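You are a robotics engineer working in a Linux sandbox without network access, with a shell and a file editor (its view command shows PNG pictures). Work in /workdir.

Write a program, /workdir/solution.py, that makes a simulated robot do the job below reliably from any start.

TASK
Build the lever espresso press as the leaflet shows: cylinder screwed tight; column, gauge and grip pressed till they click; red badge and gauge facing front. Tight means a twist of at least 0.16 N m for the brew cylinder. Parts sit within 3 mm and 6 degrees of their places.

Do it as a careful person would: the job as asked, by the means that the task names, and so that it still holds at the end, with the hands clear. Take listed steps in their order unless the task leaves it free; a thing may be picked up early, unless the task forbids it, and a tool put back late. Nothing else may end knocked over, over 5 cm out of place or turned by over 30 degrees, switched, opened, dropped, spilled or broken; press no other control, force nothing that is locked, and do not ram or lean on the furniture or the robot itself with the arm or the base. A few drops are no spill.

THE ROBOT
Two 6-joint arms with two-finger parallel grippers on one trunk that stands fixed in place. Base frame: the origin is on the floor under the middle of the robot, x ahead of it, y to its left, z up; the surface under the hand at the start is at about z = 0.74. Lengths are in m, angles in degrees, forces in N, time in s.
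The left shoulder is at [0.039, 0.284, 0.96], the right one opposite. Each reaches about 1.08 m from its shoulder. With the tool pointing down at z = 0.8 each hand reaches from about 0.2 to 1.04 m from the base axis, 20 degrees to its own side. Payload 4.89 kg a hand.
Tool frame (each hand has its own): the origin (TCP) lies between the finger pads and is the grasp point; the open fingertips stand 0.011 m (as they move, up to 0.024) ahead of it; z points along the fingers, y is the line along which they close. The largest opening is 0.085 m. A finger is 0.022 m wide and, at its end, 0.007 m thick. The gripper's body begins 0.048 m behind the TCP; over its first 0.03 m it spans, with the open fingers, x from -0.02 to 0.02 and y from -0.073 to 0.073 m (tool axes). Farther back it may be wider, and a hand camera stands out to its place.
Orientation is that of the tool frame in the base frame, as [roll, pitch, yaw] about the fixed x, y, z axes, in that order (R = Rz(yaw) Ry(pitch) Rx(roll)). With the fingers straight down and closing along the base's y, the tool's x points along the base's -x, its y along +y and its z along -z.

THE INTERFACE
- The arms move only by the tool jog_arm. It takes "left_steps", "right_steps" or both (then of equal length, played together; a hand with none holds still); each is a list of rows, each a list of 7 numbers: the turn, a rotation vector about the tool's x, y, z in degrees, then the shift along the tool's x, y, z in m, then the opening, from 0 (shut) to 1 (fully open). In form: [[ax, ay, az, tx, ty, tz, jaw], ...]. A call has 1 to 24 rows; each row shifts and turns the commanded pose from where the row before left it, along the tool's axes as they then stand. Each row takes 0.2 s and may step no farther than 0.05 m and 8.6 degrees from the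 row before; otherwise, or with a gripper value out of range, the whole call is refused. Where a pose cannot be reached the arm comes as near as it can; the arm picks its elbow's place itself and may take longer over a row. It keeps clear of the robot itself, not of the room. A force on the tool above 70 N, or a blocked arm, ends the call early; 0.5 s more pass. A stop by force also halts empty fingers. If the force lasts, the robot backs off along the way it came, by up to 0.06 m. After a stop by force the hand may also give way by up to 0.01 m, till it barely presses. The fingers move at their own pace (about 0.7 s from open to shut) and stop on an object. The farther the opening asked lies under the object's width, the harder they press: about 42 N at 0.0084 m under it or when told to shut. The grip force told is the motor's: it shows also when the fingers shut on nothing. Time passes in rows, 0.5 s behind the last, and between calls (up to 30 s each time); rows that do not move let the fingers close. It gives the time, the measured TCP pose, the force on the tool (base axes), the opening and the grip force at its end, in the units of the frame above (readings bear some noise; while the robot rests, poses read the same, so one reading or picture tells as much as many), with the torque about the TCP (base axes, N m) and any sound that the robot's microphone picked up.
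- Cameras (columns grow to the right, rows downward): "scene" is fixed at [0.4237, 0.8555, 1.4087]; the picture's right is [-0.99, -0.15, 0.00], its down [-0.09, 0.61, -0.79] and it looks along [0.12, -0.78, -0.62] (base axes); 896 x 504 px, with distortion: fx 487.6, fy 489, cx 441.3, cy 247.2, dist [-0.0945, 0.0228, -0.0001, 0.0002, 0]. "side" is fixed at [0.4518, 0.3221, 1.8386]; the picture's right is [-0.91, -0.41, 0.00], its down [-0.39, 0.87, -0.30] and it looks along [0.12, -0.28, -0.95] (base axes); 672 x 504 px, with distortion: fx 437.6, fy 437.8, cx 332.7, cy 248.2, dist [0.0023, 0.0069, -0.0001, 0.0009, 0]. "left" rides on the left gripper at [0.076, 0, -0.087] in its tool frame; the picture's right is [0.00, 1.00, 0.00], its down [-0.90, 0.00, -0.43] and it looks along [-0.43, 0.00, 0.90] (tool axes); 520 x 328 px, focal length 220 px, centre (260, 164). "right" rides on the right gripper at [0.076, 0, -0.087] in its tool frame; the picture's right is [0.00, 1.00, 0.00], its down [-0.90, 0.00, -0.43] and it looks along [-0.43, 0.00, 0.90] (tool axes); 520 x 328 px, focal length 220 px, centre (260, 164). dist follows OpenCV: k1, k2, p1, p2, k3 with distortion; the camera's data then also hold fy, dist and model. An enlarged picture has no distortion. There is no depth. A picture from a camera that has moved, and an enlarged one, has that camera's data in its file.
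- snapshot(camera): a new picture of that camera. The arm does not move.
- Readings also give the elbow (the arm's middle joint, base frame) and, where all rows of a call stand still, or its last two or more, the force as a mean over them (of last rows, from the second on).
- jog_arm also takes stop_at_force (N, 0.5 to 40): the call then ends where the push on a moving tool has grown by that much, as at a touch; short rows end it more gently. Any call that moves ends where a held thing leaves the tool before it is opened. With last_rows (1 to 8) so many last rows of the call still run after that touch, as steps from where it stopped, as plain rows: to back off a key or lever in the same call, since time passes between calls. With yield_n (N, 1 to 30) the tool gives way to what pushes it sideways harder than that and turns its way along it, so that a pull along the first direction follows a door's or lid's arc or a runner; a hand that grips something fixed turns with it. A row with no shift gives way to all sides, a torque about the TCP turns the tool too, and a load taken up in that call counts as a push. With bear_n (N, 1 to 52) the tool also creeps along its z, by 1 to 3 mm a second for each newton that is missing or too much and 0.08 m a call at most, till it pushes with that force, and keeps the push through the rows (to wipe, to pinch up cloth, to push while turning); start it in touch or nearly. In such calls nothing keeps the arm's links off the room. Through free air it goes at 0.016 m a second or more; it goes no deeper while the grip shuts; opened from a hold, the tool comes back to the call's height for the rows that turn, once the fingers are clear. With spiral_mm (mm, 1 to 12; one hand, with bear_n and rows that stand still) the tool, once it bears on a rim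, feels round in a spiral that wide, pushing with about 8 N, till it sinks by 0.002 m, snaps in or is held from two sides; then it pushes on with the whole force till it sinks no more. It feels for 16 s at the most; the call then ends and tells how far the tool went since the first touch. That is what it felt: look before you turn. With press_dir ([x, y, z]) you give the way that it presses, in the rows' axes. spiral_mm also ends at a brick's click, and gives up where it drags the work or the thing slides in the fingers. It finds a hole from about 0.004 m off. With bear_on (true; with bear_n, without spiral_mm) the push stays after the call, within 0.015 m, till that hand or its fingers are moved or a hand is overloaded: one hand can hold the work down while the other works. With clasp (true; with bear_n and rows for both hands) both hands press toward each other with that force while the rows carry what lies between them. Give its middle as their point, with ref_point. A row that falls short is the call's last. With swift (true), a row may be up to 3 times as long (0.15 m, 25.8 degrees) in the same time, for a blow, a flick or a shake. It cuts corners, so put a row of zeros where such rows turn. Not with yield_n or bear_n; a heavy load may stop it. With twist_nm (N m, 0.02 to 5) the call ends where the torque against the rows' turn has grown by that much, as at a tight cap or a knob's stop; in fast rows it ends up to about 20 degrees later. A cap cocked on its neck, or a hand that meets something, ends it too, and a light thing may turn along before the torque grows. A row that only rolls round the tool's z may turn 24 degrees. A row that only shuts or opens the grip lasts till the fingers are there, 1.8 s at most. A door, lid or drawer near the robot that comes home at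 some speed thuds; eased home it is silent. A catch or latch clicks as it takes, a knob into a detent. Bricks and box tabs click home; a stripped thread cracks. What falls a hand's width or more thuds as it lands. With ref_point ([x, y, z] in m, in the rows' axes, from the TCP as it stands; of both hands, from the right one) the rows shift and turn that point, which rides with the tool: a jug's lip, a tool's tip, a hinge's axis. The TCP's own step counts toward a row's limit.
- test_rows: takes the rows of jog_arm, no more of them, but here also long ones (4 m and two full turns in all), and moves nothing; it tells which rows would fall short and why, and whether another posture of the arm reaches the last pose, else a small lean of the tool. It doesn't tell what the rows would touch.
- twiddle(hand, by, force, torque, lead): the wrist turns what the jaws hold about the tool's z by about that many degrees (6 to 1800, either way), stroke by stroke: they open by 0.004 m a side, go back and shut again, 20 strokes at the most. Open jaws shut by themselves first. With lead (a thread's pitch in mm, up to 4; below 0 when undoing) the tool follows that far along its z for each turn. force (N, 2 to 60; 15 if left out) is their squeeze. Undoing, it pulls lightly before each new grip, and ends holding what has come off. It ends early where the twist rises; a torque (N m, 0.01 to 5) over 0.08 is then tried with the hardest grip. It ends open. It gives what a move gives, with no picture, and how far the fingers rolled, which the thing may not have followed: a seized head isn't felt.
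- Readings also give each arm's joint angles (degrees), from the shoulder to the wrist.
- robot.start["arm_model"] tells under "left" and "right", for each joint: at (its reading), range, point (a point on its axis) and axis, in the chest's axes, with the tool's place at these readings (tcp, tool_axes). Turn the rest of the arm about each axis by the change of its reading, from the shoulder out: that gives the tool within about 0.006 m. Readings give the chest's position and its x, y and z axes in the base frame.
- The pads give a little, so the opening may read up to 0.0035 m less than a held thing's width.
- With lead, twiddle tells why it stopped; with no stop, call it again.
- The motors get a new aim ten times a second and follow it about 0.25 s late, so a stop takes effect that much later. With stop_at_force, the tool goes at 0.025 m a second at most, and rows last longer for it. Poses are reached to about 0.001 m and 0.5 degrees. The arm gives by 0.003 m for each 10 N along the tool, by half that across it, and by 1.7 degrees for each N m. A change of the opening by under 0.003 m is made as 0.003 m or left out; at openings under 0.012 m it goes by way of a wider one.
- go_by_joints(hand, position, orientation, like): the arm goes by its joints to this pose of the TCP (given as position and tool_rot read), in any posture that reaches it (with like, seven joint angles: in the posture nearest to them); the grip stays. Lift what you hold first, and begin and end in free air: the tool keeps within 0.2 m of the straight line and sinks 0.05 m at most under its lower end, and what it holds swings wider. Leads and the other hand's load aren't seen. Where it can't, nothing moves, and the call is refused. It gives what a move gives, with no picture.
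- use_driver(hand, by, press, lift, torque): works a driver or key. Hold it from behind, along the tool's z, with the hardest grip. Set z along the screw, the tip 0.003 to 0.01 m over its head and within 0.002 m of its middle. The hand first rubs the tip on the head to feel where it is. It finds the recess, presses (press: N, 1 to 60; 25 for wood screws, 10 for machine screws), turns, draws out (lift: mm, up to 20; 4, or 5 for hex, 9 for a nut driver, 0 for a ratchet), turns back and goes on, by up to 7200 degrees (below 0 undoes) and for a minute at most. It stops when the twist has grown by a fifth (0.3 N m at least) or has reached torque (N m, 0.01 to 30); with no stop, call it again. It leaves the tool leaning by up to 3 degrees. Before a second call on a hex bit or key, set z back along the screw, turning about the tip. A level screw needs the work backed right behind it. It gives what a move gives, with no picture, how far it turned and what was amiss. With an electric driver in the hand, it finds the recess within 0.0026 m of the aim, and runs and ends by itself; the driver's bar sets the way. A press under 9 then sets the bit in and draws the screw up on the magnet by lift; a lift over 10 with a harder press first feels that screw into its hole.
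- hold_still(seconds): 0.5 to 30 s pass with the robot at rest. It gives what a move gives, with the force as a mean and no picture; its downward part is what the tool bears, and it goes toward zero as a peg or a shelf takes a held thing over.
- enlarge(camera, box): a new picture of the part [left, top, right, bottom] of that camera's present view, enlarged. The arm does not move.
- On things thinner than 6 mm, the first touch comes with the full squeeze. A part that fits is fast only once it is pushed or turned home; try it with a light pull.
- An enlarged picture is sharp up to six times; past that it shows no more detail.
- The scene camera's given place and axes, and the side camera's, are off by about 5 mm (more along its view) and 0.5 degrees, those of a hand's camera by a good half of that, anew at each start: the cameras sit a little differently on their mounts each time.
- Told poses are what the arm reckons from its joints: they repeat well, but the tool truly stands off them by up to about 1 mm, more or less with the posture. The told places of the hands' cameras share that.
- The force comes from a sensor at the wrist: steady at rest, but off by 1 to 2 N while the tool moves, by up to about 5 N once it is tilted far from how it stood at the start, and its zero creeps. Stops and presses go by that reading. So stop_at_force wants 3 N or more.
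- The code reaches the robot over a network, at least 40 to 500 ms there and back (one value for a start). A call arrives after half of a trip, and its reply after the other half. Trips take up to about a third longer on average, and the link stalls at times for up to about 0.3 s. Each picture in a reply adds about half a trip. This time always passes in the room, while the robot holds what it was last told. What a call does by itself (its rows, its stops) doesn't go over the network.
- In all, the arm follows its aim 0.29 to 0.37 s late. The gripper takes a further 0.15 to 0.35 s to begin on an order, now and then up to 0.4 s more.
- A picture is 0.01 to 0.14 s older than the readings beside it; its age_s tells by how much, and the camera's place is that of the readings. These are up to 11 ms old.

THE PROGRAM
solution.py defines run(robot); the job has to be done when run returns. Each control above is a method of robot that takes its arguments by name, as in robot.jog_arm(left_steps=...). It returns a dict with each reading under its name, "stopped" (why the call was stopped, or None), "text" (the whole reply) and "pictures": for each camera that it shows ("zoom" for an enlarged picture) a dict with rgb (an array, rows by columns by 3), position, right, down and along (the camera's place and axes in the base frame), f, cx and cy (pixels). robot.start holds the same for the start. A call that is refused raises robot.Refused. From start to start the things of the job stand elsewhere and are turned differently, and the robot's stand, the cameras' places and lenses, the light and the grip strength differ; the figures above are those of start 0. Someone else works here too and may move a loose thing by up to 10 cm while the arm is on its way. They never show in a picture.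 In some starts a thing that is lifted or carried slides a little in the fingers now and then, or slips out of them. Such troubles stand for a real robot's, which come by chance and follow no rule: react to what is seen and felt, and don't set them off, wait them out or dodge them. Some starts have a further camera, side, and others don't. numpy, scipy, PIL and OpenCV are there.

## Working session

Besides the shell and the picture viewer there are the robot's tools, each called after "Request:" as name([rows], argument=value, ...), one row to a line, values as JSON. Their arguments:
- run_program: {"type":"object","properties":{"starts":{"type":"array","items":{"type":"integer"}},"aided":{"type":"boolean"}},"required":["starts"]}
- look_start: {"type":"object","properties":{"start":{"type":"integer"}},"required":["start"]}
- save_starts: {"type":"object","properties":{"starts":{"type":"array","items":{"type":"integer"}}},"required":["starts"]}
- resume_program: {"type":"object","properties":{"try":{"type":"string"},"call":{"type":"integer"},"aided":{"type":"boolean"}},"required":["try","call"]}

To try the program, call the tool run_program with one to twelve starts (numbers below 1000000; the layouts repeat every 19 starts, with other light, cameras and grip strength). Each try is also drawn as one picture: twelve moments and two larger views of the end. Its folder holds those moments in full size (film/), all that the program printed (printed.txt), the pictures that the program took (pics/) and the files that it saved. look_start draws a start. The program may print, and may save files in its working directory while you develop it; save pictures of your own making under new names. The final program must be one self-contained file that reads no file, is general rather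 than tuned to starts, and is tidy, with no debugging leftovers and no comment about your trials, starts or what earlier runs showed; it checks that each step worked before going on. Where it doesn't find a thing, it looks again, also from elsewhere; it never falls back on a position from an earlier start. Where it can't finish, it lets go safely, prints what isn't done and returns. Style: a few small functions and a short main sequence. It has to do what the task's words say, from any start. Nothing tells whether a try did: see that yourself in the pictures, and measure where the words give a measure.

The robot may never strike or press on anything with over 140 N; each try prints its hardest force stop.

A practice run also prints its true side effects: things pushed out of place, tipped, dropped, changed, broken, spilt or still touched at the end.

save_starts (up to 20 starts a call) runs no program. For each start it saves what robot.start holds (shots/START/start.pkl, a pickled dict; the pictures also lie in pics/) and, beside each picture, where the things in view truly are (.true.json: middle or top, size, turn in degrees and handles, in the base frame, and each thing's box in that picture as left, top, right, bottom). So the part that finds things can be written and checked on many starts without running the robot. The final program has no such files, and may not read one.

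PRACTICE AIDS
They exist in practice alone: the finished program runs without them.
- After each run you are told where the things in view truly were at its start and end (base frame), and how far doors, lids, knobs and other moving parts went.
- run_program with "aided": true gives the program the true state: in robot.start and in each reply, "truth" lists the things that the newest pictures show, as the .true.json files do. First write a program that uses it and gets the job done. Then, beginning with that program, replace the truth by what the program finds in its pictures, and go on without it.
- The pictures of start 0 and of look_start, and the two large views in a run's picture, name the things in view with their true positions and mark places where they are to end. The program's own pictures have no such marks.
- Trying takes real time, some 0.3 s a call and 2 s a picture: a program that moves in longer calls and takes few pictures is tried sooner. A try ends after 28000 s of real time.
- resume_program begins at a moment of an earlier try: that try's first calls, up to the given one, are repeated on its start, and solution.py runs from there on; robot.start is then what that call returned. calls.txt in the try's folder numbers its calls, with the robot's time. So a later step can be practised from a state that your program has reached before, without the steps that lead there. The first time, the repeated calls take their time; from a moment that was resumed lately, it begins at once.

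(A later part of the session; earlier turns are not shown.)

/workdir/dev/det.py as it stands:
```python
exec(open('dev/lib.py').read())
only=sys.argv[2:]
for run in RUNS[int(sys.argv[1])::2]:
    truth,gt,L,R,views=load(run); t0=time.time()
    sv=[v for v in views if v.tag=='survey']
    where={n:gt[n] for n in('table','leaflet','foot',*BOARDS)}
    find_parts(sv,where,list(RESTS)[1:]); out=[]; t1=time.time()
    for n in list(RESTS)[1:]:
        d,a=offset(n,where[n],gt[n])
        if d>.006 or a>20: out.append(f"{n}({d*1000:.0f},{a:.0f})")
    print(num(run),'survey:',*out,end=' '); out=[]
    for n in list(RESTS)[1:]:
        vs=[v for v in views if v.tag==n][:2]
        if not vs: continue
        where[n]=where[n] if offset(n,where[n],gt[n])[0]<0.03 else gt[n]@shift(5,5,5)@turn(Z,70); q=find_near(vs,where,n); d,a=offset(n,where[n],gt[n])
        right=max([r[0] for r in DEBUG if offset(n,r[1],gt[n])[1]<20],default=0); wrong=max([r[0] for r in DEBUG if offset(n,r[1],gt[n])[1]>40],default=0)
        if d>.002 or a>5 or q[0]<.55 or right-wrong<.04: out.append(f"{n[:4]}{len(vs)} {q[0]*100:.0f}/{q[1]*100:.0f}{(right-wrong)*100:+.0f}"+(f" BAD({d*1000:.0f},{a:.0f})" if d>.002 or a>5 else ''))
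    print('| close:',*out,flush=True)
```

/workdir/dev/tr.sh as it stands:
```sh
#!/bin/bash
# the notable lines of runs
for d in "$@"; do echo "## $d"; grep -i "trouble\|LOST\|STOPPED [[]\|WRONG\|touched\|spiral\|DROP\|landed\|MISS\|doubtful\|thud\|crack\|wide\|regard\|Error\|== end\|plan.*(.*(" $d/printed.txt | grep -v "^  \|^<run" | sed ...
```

Request:
run_program(starts=[7], aided=true)

```text
start 7: the program ran to its end; ended at 1732 s after 846 calls; force stops 0; side effects: press screen was dropped, not set down; press column was dropped, not set down; press arm was dropped, not set down; picture: runs/026_start7/film.png
truly, at the start (base frame, m): press foot middle [0.488, -0.006, 0.765], turned -6.0 degrees; drip pan middle [0.37, 0.352, 0.757], turned -176.0 degrees; drip grate middle [0.403, 0.261, 0.753], turned -86.0 degrees; enamel beaker middle [0.409, 0.173, 0.774], turned -86.0 degrees; brew arm middle [0.656, 0.16, 0.764], turned 44.0 degrees; press basket middle [0.425, -0.198, 0.764], turned 144.0 degrees; shower plate middle [0.505, -0.286, 0.753], turned 98.0 degrees; heat sleeve middle [0.532, -0.169, 0.764], turned 25.0 degrees; piston middle [0.588, -0.499, 0.754], turned 3.0 degrees; lever middle [0.585, -0.277, 0.759], turned -5.0 degrees; hinge pin middle [0.631, -0.355, 0.758], turned 175.0 degrees; column middle [0.585, 0.415, 0.761], turned 41.0 degrees; brew cylinder middle [0.426, -0.315, 0.777], turned 165.0 degrees; pressure gauge middle [0.532, -0.358, 0.758], turned 176.0 degrees; lever grip middle [0.642, -0.235, 0.762], turned -5.0 degrees; lever board middle [0.525, -0.287, 0.749], turned -95.0 degrees
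truly, at the end (base frame, m): 
0
[748] plate: MISS found=True
[752] plate: inspect 0.46 0.00 moved [ 38.59 -68.7   32.63] [-11.67 172.55  17.2 ]
Trouble: not seen at its true place.
[759] plate: inspect 0.58 0.63 moved [-0.26  0.06 -0.  ] [ 0. -0. -0.]
[765] plate: inspect 0.28 0.01 moved [-52.5  -30.37  14.45] [150.77  88.42 -18.18]
[771] plate: wide
[771] plate: spot [ 0.51 -0.11  0.76]
[775] plate: inspect 0.86 0.81 moved [11.53  9.59  0.06] [ -73.26 -164.34   -0.39]
[779] plate: inspect 0.79 0.76 moved [ 0.37  0.25 -0.6 ] [0.04 0.26 0.04]
[779] plate: landed [0.505, -0.285, 0.783] tilt 0 up [ 0.01  0.   -1.  ] in foot frame [278.74 -32.62  43.07] miss 194 calls 20
[779] plate: MISS found=True
[783] plate: inspect 0.41 0.00 moved [ 70.03 -32.39  32.53] [-64.55 158.91  12.81]
Trouble: not seen at its true place.
[790] plate: inspect 0.56 0.60 moved [-0.26  0.29 -0.01] [ 0.   -0.   -0.06]
[796] plate: inspect 0.27 0.01 moved [-23.91 -60.99  20.89] [126.87 124.98 -24.64]
[802] plate: wide
[802] plate: spot [ 0.51 -0.11  0.76]
[806] plate: inspect 0.85 0.81 moved [11.74  9.37  0.33] [-130.57 -123.56   -0.35]
[810] plate: inspect 0.81 0.72 moved [ 0.01 -0.08  0.09] [  0.08  -0.43 134.91]
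[810] plate: landed [0.505, -0.285, 0.783] tilt 0 up [-0.01  0.   -1.  ] in foot frame [279.03 -32.61  43.08] miss 194 calls 20
[810] plate: MISS found=True
[814] plate: inspect 0.38 0.01 moved [-70.22  31.04  33.84] [163.35  67.36  -9.86]
Trouble: not seen at its true place.
[821] plate: inspect 0.58 0.65 moved [ 0.51 -0.39 -0.01] [-0.    0.    0.06]
[827] plate: inspect 0.19 0.01 moved [15.71 52.21  8.24] [-54.33 150.11   2.88]
[833] plate: wide
[833] plate: spot [ 0.51 -0.11  0.76]
[837] plate: inspect 0.85 0.81 moved [11.58  9.73  0.48] [ -73.36 -164.09   -0.69]
[841] plate: inspect 0.82 0.74 moved [-0.14 -0.03  0.3 ] [ 0.33 -0.29 35.6 ]
[841] plate: landed [0.505, -0.285, 0.783] tilt 0 up [ 0. -0. -1.] in foot frame [278.5 -32.5  43.1] miss 193 calls 20
[841] plate: MISS found=True
[845] plate: inspect 0.39 0.02 moved [ 38.57 -66.27  32.05] [  22.8    -8.07 -172.53]
Trouble: not seen at its true place.
Traceback (most recent call last):
  File "solution.py", line 1754, in run
    build_up_to(hands, name)
    ~~~~~~~~~~~^^^^^^^^^^^^^
  File "solution.py", line 1717, in build_up_to
    raise Trouble(f'gave up after {tries} tries')
<run_path>.Trouble: gave up after 8 tries
Stopped: gave up after 8 tries. Not done: plate, cylinder, sleeve, piston, gauge, lever, pin, grip.
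[845] == end clock 1726 cpu 311
```

```bash
cd /workdir; W=190 N=60 bash dev/tr.sh runs/026_start7 | head -48
```

```text
## runs/026_start7
[57] explore: doubtful ['piston', 'gauge']
[67] explore: wide vs truth [-59.6 146.5  32.6] tilt 103
[87] explore: wide vs truth [480.9 909.4  26.4] tilt 90
[122] explore: wide vs truth [480.9 909.4  26.4] tilt 90
[171] pan: DROP row 0 of 19 at [0.39 0.3  0.87]
Trouble: the pan was let fall.
[185] pan: landed [0.367, 0.351, 0.757] tilt 0 up [-0.01  0.    1.  ] in foot frame [-358.98 -174.73   17.  ] miss 1 calls 9
[216] pan: spiral left -0.2 [-12.2  -4.4   6.9] : [-0.0004, 0.0022, -0.0005]
[238] grate: DROP row 2 of 31 at [0.43 0.21 0.86]
Trouble: the grate was let fall.
[252] grate: landed [0.397, 0.257, 0.753] tilt 0 up [0. 0. 1.] in foot frame [-264.39 -142.14   13.02] miss 1 calls 9
[303] beaker: DROP row 4 of 9 at [ 0.52 -0.01  0.84]
Trouble: the beaker was let fall.
[318] beaker: wide vs truth [ -21.5 -124.2   40. ] tilt 89
[327] beaker: landed [0.542, 0.115, 0.765] tilt 89 up [-0.07  1.    0.01] in foot frame [-123.2     3.32   25.  ] miss 2 calls 19
[381] column: DROP row 8 of 35 at [0.59 0.33 0.97]
Trouble: the column was let fall.
[398] column: wide vs truth [-156.9  -34.6   40.6] tilt 92
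[406] column: landed [0.745, 0.366, 0.757] tilt 92 up [-0.01  1.   -0.05] in foot frame [-375.51  204.49   17.06] miss 1 calls 20
[406] column: plan left(3,39) right(51,0)
[490] arm: DROP row 6 of 38 at [0.65 0.13 1.07]
Trouble: the arm was let fall.
[505] arm: landed [0.607, 0.144, 0.766] tilt 9 up [0.15 0.05 0.99] in foot frame [-152.7    68.11   26.01] miss 1 calls 10
[537] arm: spiral left 34.0 [ 2.5  0.5 -2.3] : [0.0001, -0.0004, -0.0727]
[559] basket: DROP row 2 of 11 at [ 0.46 -0.13  0.92]
Trouble: the basket was let fall.
[575] basket: landed [0.433, -0.192, 0.764] tilt 0 up [ 0. -0.  1.] in foot frame [ 183.69 -105.11   24.04] miss 1 calls 8
[625] plate: DROP row 8 of 12 at [ 0.52 -0.01  0.9 ]
Trouble: the plate was let fall.
[643] plate: wide
[655] plate: landed [0.505, -0.285, 0.783] tilt 0 up [-0. -0. -1.] in foot frame [277.45 -32.53  43.02] miss 193 calls 24
[655] plate: MISS found=True
Trouble: not seen at its true place.
[678] plate: wide
[686] plate: landed [0.505, -0.285, 0.783] tilt 0 up [ 0. -0. -1.] in foot frame [276.66 -32.58  43.02] miss 193 calls 20
[686] plate: MISS found=True
Trouble: not seen at its true place.
[709] plate: wide
[717] plate: landed [0.505, -0.285, 0.783] tilt 0 up [ 0. -0. -1.] in foot frame [277.32 -32.68  43.06] miss 194 calls 20
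[717] plate: MISS found=True
Trouble: not seen at its true place.
[740] plate: wide
[748] plate: landed [0.505, -0.285, 0.783] tilt 0 up [ 0. -0. -1.] in foot frame [278.47 -32.56  43.08] miss 193 calls 20
[748] plate: MISS found=True
Trouble: not seen at its true place.
[771] plate: wide
[779] plate: landed [0.505, -0.285, 0.783] tilt 0 up [ 0.01  0.   -1.  ] in foot frame [278.74 -32.62  43.07] miss 194 calls 20
```

```bash
cd /workdir; export OMP_NUM_THREADS=1 OPENBLAS_NUM_THREADS=1; grep "explore:\|WRONG" runs/026_start7/printed.txt | cut -c1-170; awk '/^\[(6[0-4][0-9])\]/' runs/026_start7/printed.txt | cut -c1-150 | tail -12;  (timeout 560 python3 dev/det.py 0 > /tmp/p0.txt 2>&1 &  timeout 560 python3 dev/det.py 1 > /tmp/p1.txt 2>&1; wait); cat /tmp/p0.txt /tmp/p1.txt | cut -c1-200
```

```text
[57] explore: doubtful ['piston', 'gauge']
[61] explore: inspect 0.53 0.09 moved [  4.11  -5.62 -46.96] [169.12  10.73   7.99] vs truth [-44.1 151.9 -12. ] tilt 103
[67] explore: wide vs truth [-59.6 146.5  32.6] tilt 103
[67] explore: spot [ 0.59 -0.49  0.76]
[71] explore: inspect 0.52 0.60 moved [ -6.64  -8.06 -18.99] [ 91.98 -52.88 -27.27] vs truth [-0.4 -0.  -0.5] tilt 103
[75] explore: inspect 0.61 0.57 moved [-0.23  0.04  0.45] [-0.57  0.18  2.7 ] vs truth [-0.6 -0.4 -0.6] tilt 103
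[81] explore: inspect 0.10 0.83 moved [ 7.33 35.66 25.09] [-106.27  -12.8   139.91] vs truth [462.7 948.8  17.9] tilt 90
[87] explore: wide vs truth [480.9 909.4  26.4] tilt 90
[122] explore: wide vs truth [480.9 909.4  26.4] tilt 90
[122] explore: spot [ 0.53 -0.35  0.75]
[126] explore: inspect 0.70 0.74 moved [ -0.11   8.82 -10.69] [ 0.24 -3.94 -0.06] vs truth [-0.3  0.3 -0.2] tilt 90
[130] explore: inspect 0.68 0.74 moved [ 0.01  0.37 -0.33] [0.69 0.16 0.32] vs truth [-0.4 -0.   0.2] tilt 90
[610] basket: check [0.81 0.78] moved [-0.65  0.05  0.01] [0.12 0.1  0.17] vs truth [-0.4  0.7 -0.3] tilt 1
[610] == plate clock 1214 cpu 215
[616] plate: inspect 0.81 0.77 moved [-0.25  0.15 -0.  ] [-1.14  2.83 -9.47] vs truth [-0.1  0.9  0.8] tilt 0
[616] plate: plan right(1,1)
[619] plate: pre-grasp 0.70 moved [-0.63  0.01  0.24] [-0.16 -0.03 -0.  ] vs truth [-0.6  0.6  1. ] tilt 0
[623] plate: width 46.9 of 47.2 force [ 0.3 -0.3  1.8]
[625] plate: DROP row 8 of 12 at [ 0.52 -0.01  0.9 ]
[631] plate: inspect 0.65 0.68 moved [-0.44  0.55  0.01] [-0.   -0.    0.21]
[635] plate: inspect 0.69 0.01 moved [-0.44 -1.99 -4.19] [3.45 0.2  0.06]
[643] plate: wide
[643] plate: spot [ 0.52 -0.1   0.76]
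[647] plate: inspect 0.85 0.87 moved [-2.14 11.69 -4.86] [  0.13   0.48 -46.77]
Traceback (most recent call last):
  File "/workdir/dev/det.py", line 7, in <module>
    find_parts(sv,where,list(RESTS)[1:]); out=[]; t1=time.time()
    ~~~~~~~~~~^^^^^^^^^^^^^^^^^^^^^^^^^^
  File "<string>", line 878, in find_parts
AttributeError: 'dict' object has no attribute 'built'
Traceback (most recent call last):
  File "/workdir/dev/det.py", line 7, in <module>
    find_parts(sv,where,list(RESTS)[1:]); out=[]; t1=time.time()
    ~~~~~~~~~~^^^^^^^^^^^^^^^^^^^^^^^^^^
  File "<string>", line 878, in find_parts
AttributeError: 'dict' object has no attribute 'built'
```

```bash
cd /workdir && wc -l src/* dev/* && ls runs | tail -20
```

```text
      174 src/a_geo.py
       87 src/b_parts.py
      179 src/c_arm.py
      188 src/d_vision.py
      309 src/e_search.py
      308 src/f_plan.py
      130 src/g_look.py
      322 src/h_act.py
       67 src/i_main.py
       51 dev/ba.py
       10 dev/ba0.pkl
       51 dev/ba0.py
  1471817 dev/ba1.pkl
       27 dev/ba1.py
       40 dev/base0.py
       39 dev/bot1.py
       22 dev/col.py
       94 dev/dbg.py
       18 dev/det.py
       30 dev/drops.py
       40 dev/e1.py
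       16 dev/e2.py
       16 dev/e3.py
       25 dev/e4.py
       20 dev/e5.py
       19 dev/fake.py
        3 dev/final.sh
      309 dev/g_act_old.py
      151 dev/geo.py
       96 dev/gt.pkl
       23 dev/gt.py
       40 dev/kin.py
       34 dev/lib.py
       37 dev/m1.py
        9 dev/mk.sh
        9 dev/mont.py
       17 dev/pert.py
       18 dev/plan.py
       47 dev/pmodels.py
        6 dev/raw.py
       13 dev/rect.py
       11 dev/seats.py
       26 dev/stress.py
        7 dev/sub.py
       12 dev/t.py
        3 dev/tr.sh
       30 dev/why.py
       23 dev/x1.py
  1475023 total
021_start18
022_start19
022_start21
022_start22
022_start23
022_start24
022_start25
022_start26
022_start27
022_start28
022_start29
023_start0
023_start2
024_start3
024_start4
024_start5
024_start6
025_start5
025_start6
026_start7
```

```bash
cd /workdir && cat src/a_geo.py src/b_parts.py
```

```text
from collections import namedtuple
from contextlib import suppress
from functools import cached_property, lru_cache
from itertools import product

import cv2
import numpy as np
from scipy.spatial import KDTree
from scipy.spatial.transform import Rotation

MM = 0.001
X, Y, Z = np.eye(3)
inv, norm = np.linalg.inv, np.linalg.norm


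class Trouble(Exception):
    """A step did not work out."""


def cheapest(options, surcharge):
    """The (cost, option) that is least once each option's surcharge is added; the option is None if none will do."""
    best = np.inf, None
    for cost, option in sorted(options, key=lambda o: o[0]):
        if cost >= best[0]:
            break
        best = min(best, (cost + surcharge(option), option), key=lambda o: o[0])
    return best


# ---------------------------------------------------------------- geometry

def unit(v):
    v = np.asarray(v, float)
    return v / (norm(v, axis=-1, keepdims=True) + 1e-12)


def pose(at=(0, 0, 0), rot=np.eye(3)):
    T = np.eye(4)
    T[:3, :3], T[:3, 3] = rot, at
    return T


def shift(x=0.0, y=0.0, z=0.0):
    """A shift given in mm."""
    return pose(np.array([x, y, z]) * MM)


def turn(axis, degrees):
    return pose(rot=Rotation.from_rotvec(unit(axis) * degrees, degrees=True).as_matrix())


def twist(v, centre=np.zeros(3)):
    """A turn by the rotation vector v[:3] about centre, then a shift by v[3:]."""
    return pose(centre + v[3:], Rotation.from_rotvec(v[:3]).as_matrix()) @ pose(-centre)


def frame(at, y, z):
    """The pose with this z axis whose y axis is nearest to y."""
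    x = unit(np.cross(y, z))
    return pose(at, np.column_stack([x, np.cross(unit(z), x), unit(z)]))


def apply(T, points):
    return np.asarray(points) @ T[:3, :3].T + T[:3, 3]


def angle(a, b):
    return np.degrees(np.arccos(np.clip(unit(a) @ unit(b), -1, 1)))


def gap(A, B):
    """Distance (m) and angle (degrees) between two poses."""
    return norm((A - B)[:3, 3]), np.degrees(np.arccos(np.clip(((A * B)[:3, :3].sum() - 1) / 2, -1, 1)))


def loft(colour, rings, at=(0, 0, 0), axis=Z, corner=0):
    """A solid through round (radius, z) or square (half x, half y, z) rings in mm: up outside, down inside."""
    rings, place = np.array(rings) * MM, shift(*at) @ pose(rot=np.roll(np.eye(3), np.argmax(axis) + 1, 0))
    is_round, half = rings.shape[1] == 2, rings[:, None, :-1]
    if is_round:
        a = np.linspace(0, 2 * np.pi, 40, endpoint=False)
        section = half * np.column_stack([np.cos(a), np.sin(a)])
    else:
        arc = (0, 30, 60, 90) if corner else (0,)
        a = np.radians(np.add.outer((0, 90, 180, 270), arc)).ravel()
        signs = np.repeat([(1, 1), (-1, 1), (-1, -1), (1, -1)], len(arc), 0)
        radius = np.maximum(corner * MM + half - half.max(0), 0)
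        section = (half - radius) * signs + radius * np.column_stack([np.cos(a), np.sin(a)])
    grid = np.dstack([section, np.broadcast_to(rings[:, -1:], section.shape[:2])])
    blocks = []
    for low, high in zip(rings, rings[1:]):
        a, b = np.maximum(low, high)[[0, -2]]
        if high[-1] > low[-1]:
            centre = place @ pose(Z * (low[-1] + high[-1]) / 2)
            blocks.append((centre, (a, b, (high[-1] - low[-1]) / 2, a * is_round)))
    return colour, apply(place, grid), blocks


def box(colour, a, b, z0, z1, at=(0, 0, 0)):
    return loft(colour, [(0, 0, z0), (a, b, z0), (a, b, z1), (0, 0, z1)], at)


def slab(colour, a, b, height, r, *inside):
    """A box with rounded edges; with rings for its inside, a tray."""
    arc = [(r - r * np.cos(t), r - r * np.sin(t)) for t in np.radians((90, 60, 30, 0))]
    rings = [(a - d, b - d, h) for d, h in arc] + [(a - d, b - d, height - h) for d, h in arc[::-1]]
    return loft(colour, [(0, 0, 0), *rings, *(inside or [(0, 0, height)])], corner=r)


def rod(colour, profile, at=(0, 0, 0), axis=Z):
    return loft(colour, [(0, profile[0][1]), *profile, (0, profile[-1][1])], at, axis)


class Shape:
    """Solids as triangles (to hide things), edge and skin samples (to be seen) and blocks (to keep clear of)."""

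    def __init__(self, *solids, spacing=2.03 * MM):
        tris, colours, edges = [], [], []
        for colour, v, _ in solids:
            nxt, up = np.roll(v, -1, 1), np.roll(v, -1, 0)
            far = np.roll(up, -1, 1)
            n = unit(np.round(np.cross(far - v, up - nxt) / MM ** 2, 7))
            tris += [np.stack(c, 2).reshape(-1, 3, 3) for c in ((v, nxt, far), (v, far, up))]
            colours += [colour] * 2 * len(tris[-1])
            edges += [np.stack(e, 2).reshape(-1, 4, 3) for e in
                      ((v, nxt, n, np.roll(n, 1, 0)), (v, up, n, np.roll(n, 1, 1)))]
        self.sample_faces(np.concatenate(tris), np.array(colours), 3 * spacing)
        self.sample_edges(*np.concatenate(edges).transpose(1, 0, 2), spacing)
        self.frames, self.sizes = map(np.array, zip(*(block for solid in solids for block in solid[2])))
        self.middle = (self.points.min(0) + self.points.max(0)) / 2
        self.radius = norm(self.points - self.middle, axis=1).max()
        self.hull = np.vstack([self.skin, self.points[::3]])

    def sample_faces(self, tris, colours, spacing):
        normals = np.cross(tris[:, 1] - tris[:, 0], tris[:, 2] - tris[:, 0])
        area, random = norm(normals, axis=1) / 2, np.random.default_rng(0)
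        k = random.choice(len(tris), max(300, int(area.sum() / spacing ** 2)), p=area / area.sum())
        self.skin = np.einsum('ij,ijk->ik', random.dirichlet((1, 1, 1), len(k)), tris[k])
        self.tris, self.normals, self.colours = tris[area > 1e-10], unit(normals[k]), colours[k]

    def sample_edges(self, a, b, n1, n2, spacing):
        length, bend = norm(b - a, axis=1), (n1 * n2).sum(1)
        count = np.ceil(length / spacing - 1e-6).astype(int) * (n1.any(1) & n2.any(1) & (bend < 0.99999))
        k = np.repeat(np.arange(len(a)), count)
        along = (np.arange(len(k)) - np.repeat(np.cumsum(count) - count, count) + 0.5) / count[k]
        self.points, self.tangents = a[k] + (b - a)[k] * along[:, None], unit(b - a)[k]
        self.n1, self.n2, self.sharp, self.weights = n1[k], n2[k], bend[k] < 0.8, length[k] / count[k] / spacing

    def edges(self, T, tris):
        """The edge samples that show with the shape at T, among these triangles, in the camera's frame."""
        ray = self.points - inv(T)[:3, 3]
        k = np.flatnonzero(self.sharp | ((ray * self.n1).sum(1) * (ray * self.n2).sum(1) < 0))
        return k[in_sight(apply(T, self.points[k]), tris)]


def in_sight(points, tris):
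    """Which points are hidden by none of the triangles, seen from the origin."""
    a, b, c = tris.transpose(1, 0, 2)
    det = (a * np.cross(b, c)).sum(1)
    rays, corners = (p[..., :2] / np.maximum(p[..., 2:], MM) for p in (points, tris))
    near = (det < -1e-14) & (corners.max(1) > rays.min(0)).all(1) & (corners.min(1) < rays.max(0)).all(1)
    a, b, c, ends = a[near], b[near], c[near], (points - 0.3 * MM * unit(points)).astype(np.float32)
    u, v, w = (ends @ (np.cross(p, q).T / det[near]).astype(np.float32) for p, q in ((b, c), (c, a), (a, b)))
    return ~((u >= 0) & (v >= 0) & (w >= 0) & (u + v + w > 1)).any(1)


def distances(points, frames, sizes):
    """Distance of each point from each block (half x, half y, half z, corner radius); below 0 inside."""
    p = np.abs(frames[:, :3, :3].transpose(0, 2, 1) @ (points.T - frames[:, :3, 3:])) - sizes[:, :3, None]
    rounding = sizes[:, 3:]

    def corner(a, b):
        return np.sqrt(np.maximum(a, 0) ** 2 + np.maximum(b, 0) ** 2) + np.minimum(np.maximum(a, b), 0)
    return corner(corner(p[:, 0] + rounding, p[:, 1] + rounding) - rounding, p[:, 2])


# ---------------------------------------------------------------- the things (mm; x right, y back, z up as built)

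TABLE, BOARD = 0.74, 0.749
SHAPES = {
    'foot': Shape(slab('green', 60, 92.5, 18, 4),
                  loft('green', [(23.2, 21.2, 18), (23.2, 21.2, 50), (15.3, 13.3, 50), (15.3, 13.3, 18)], (0, 57.5, 0)),
                  loft('green', [(31.4, 43.5, 18), (31.4, 43.5, 22.7), (28.9, 40.9, 22.7), (28.9, 40.9, 18)], (0, -17.5, 0))),
    'pan': Shape(slab('black', 28, 40, 16, 1, (25.6, 37.7, 16), (25.6, 37.7, 2.2), (0, 0, 2.2))),
    'grate': Shape(*[box('steel', 27.8, 2.35, 5.1, 9, (0, 9.375 * i, 0)) for i in range(-4, 5)],
                   *[box('steel', 1.4, 35.5, 0, 5.1, (x, 0, 0)) for x in (-22.7, 22.7)]),
    'beaker': Shape(rod('yellow', [(18.1, 0), (20.7, 3.7), (26, 15.4), (26, 50.3), (23, 50.3), (23, 15.4), (17, 3.8)])),
    'column': Shape(box('steel', 14.9, 12.8, 0, 186), box('black', 19.8, 17.8, 86, 93.8),
                    *[box('steel', 4.3, 12.8, 186, 210, (x, 0, 0)) for x in (-10.6, 10.6)],
                    box('steel', 6.3, 1.4, 186, 210, (0, 11.4, 0)), box('red', 9, 0.3, 48, 76, (0, -13, 0)),
                    *[rod('black', [(3.3, x - 4.3), (3.3, x + 4.3)], (0, 0, 198), X) for x in (-10.6, 10.6)]),
    'arm': Shape(loft('green', [(21.1, 19.2, 0), (21.1, 19.2, 34), (15.3, 13.3, 34), (15.3, 13.3, 0)], (0, 75, 0)),
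                 loft('green', [(32.5, 0), (32.5, 20), (29.7, 20), (29.7, 13.2), (21.4, 13.2), (21.4, 0)]),
                 box('green', 11.8, 13, 0, 13.9, (0, 43, 0)), box('green', 17, 7.8, 0, 10.7, (47.7, 0, 0)),
                 loft('brass', [(8, 10.7), (8, 20), (4.2, 20), (3.3, 10.7)], (56, 0, 0))),
    'basket': Shape(rod('steel', [(20.6, 0), (20.6, 22), (24.7, 22), (24.7, 31), (18, 31), (18, 4)])),
    'plate': Shape(rod('brass', [(16.7, 0), (16.7, 5), (23.6, 5), (23.6, 9)])),
    'cylinder': Shape(loft('copper', [(28.7, 0), (28.7, 17), (25.6, 17), (25.6, 55), (24.6, 56), (20.6, 56),
                                      (19.6, 55), (19.6, 0)])),
    'sleeve': Shape(loft('black', [(29.5, 0), (29.5, 30), (26.1, 30), (26.1, 0)])),
    'piston': Shape(rod('black', [(19.1, 0), (19.1, 13), (7.4, 13), (7.4, 64), (6.5, 65)]),
                    *[loft('red', [(19.15, z), (19.15, z + 2.2)]) for z in (3.2, 7.4)]),
    'gauge': Shape(rod('steel', [(2.9, 0), (2.9, 8), (7, 8), (7, 20)]),
                   rod('steel', [(19.1, -9), (20.1, -8), (20.1, 8), (19.1, 9)], (0, 0, 38), Y)),
    'lever': Shape(box('steel', 5.8, 9.6, 0, 119.5), rod('steel', [(4.85, 119.5), (4.85, 157), (4, 158)]),
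                   rod('black', [(3.3, -5.8), (3.3, 5.8)], (0, 0, 9.5), X)),
    'pin': Shape(rod('brass', [(8.9, 0), (8.9, 15.5)]), rod('steel', [(3, 15.5), (3, 42.6), (2.2, 43.4)])),
    'grip': Shape(rod('brown', [(5.4, 39), (5.8, 0), (12.9, 0), (12.9, 75), (10.3, 79.4)])),
    'frame board': Shape(box('board', 130, 140, 0, 9),
                         loft('board', [(21, 19, 9), (21, 19, 34), (15.5, 13.5, 34), (15.5, 13.5, 9)], (-80, 75, 0)),
                         spacing=4 * MM),
    'lever board': Shape(box('board', 130, 140, 0, 9),
                         loft('board', [(9.5, 9), (9.5, 19), (3.3, 19), (3.3, 9)], (88.5, -2, 0)),
                         *[box('board', length, 1.3, 9, 12, (x, 110.5 + side * y, 0))
                           for x, y, length in ((72, 10.7, 9), (-63, 13.8, 36)) for side in (-1, 1)], spacing=4 * MM),
}
# What is only kept clear of: the table with the walls and shelf round it, and the leaning sheet.
BULK = {
    'table': Shape(box('wall', 50, 900, -700, 900, (650, 0, 0)), box('wall', 900, 50, -700, 900, (0, 450, 0)),
                   box('wall', 900, 150, 660, 900, (0, 260, 0)), box('wall', 900, 400, -30, 0), spacing=0.1),
    'leaflet': Shape(*[box('paper', 220, 104 - 0.28 * z, z, z + 25, (0, 98 + 0.28 * z, 0)) for z in range(0, 275, 25)],
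                     spacing=0.1),
}
BOARDS = ('frame board', 'lever board')  # from left to right
ROUND = ('beaker', 'basket', 'plate', 'cylinder', 'sleeve', 'piston', 'pin', 'grip')
TWOFOLD = ('pan', 'grate', 'lever')
# Which of its axes may point up while a thing lies loose, in the order in which the things are sought.
RESTS = {'foot': [Z], 'arm': [Z, Y / 6 - Z, X, -X - Y / 2], 'beaker': [Z, Y, -Z], 'cylinder': [Z, Y, -Z],
         'column': [Y, -Y, X, -X], 'grate': [Z, -Z], 'pan': [Z, -Z, X], 'grip': [Y, Z, -Z], 'lever': [Y, X],
         'basket': [Z, Y + Z / 6, -Z], 'sleeve': [Z, Y], 'plate': [Z, -Z], 'piston': [Z, Y - Z / 5],
         'gauge': [Y, -Y, X + Z / 2, -Z], 'pin': [Y, Z]}
# The dial and the badge: what tells the front of these two parts from their back.
FACES = {'gauge': np.array([(x, -9.1, 38 + z) for x, z in np.mgrid[-17:17:0.7, -17:17:0.7].reshape(2, -1).T
                            if np.hypot(x, z) < 17]),
         'column': np.mgrid[-6:6:0.5, -13.4:-13, 52:72:0.5].reshape(3, -1).T}
LETTERING = np.linspace((-22, -77, 18), (22, -77, 18), 12) * MM  # on the foot
# Mean and spread of log(red / green), log(blue / green) and log brightness, against the table's.
COLOURS = {'wood': (0.09, -0.04, 0.1, 0.04, 0.05, 0.25), 'board': (-0.17, 0.23, 0.15, 0.03, 0.04, 0.25),
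           'steel': (-0.09, 0.18, 0.45, 0.05, 0.06, 0.45), 'black': (-0.08, 0.18, -0.75, 0.07, 0.07, 0.3),
           'green': (-0.5, -0.02, -0.1, 0.16, 0.1, 0.4), 'yellow': (0.07, -0.9, 0.05, 0.1, 0.45, 0.4),
           'brass': (0.1, -0.65, 0.15, 0.13, 0.2, 0.5), 'brown': (0.23, -0.05, -0.35, 0.08, 0.1, 0.3),
           'copper': (0.4, -0.2, -0.25, 0.15, 0.15, 0.5), 'red': (0.8, -0.1, -0.6, 0.33, 0.25, 0.55),
           'floor': (0.02, 0.02, -0.45, 0.03, 0.04, 0.4)}


def fingertip(width):
    """How far (mm) the fingertips stand ahead of the tool's origin at this opening (mm)."""
    return np.sqrt(57.15 ** 2 - (width / 2 - 5) ** 2) - 32


@lru_cache(None)
def gripper(width):
    tip, w = fingertip(width), width / 2
    fingers = [solid for s in (-1, 1) for solid in (
        box('black', 11, 3.5, tip - 37.5, tip, (0, s * (w + 3.5), 0)),
        box('black', 8, 3, tip - 40, tip - 7, (0, s * (w + 10), 0)),
        box('black', 15, 16, -50, tip - 39, (0, s * (w + 17), 0)),
        box('black', 15, 15, -60, tip - 52, (0, s * (43 + width / 5), 0)))]
    return Shape(*fingers, box('black', 21, 65 + width / 7, -100, -49), rod('black', [(42, -200), (42, -100)]),
                 box('black', 14, 17, -124, -82, (-43, 0, 0)), box('black', 32, 18, -122, -80, (69, 0, 0)),
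                 spacing=3.1 * MM)
```

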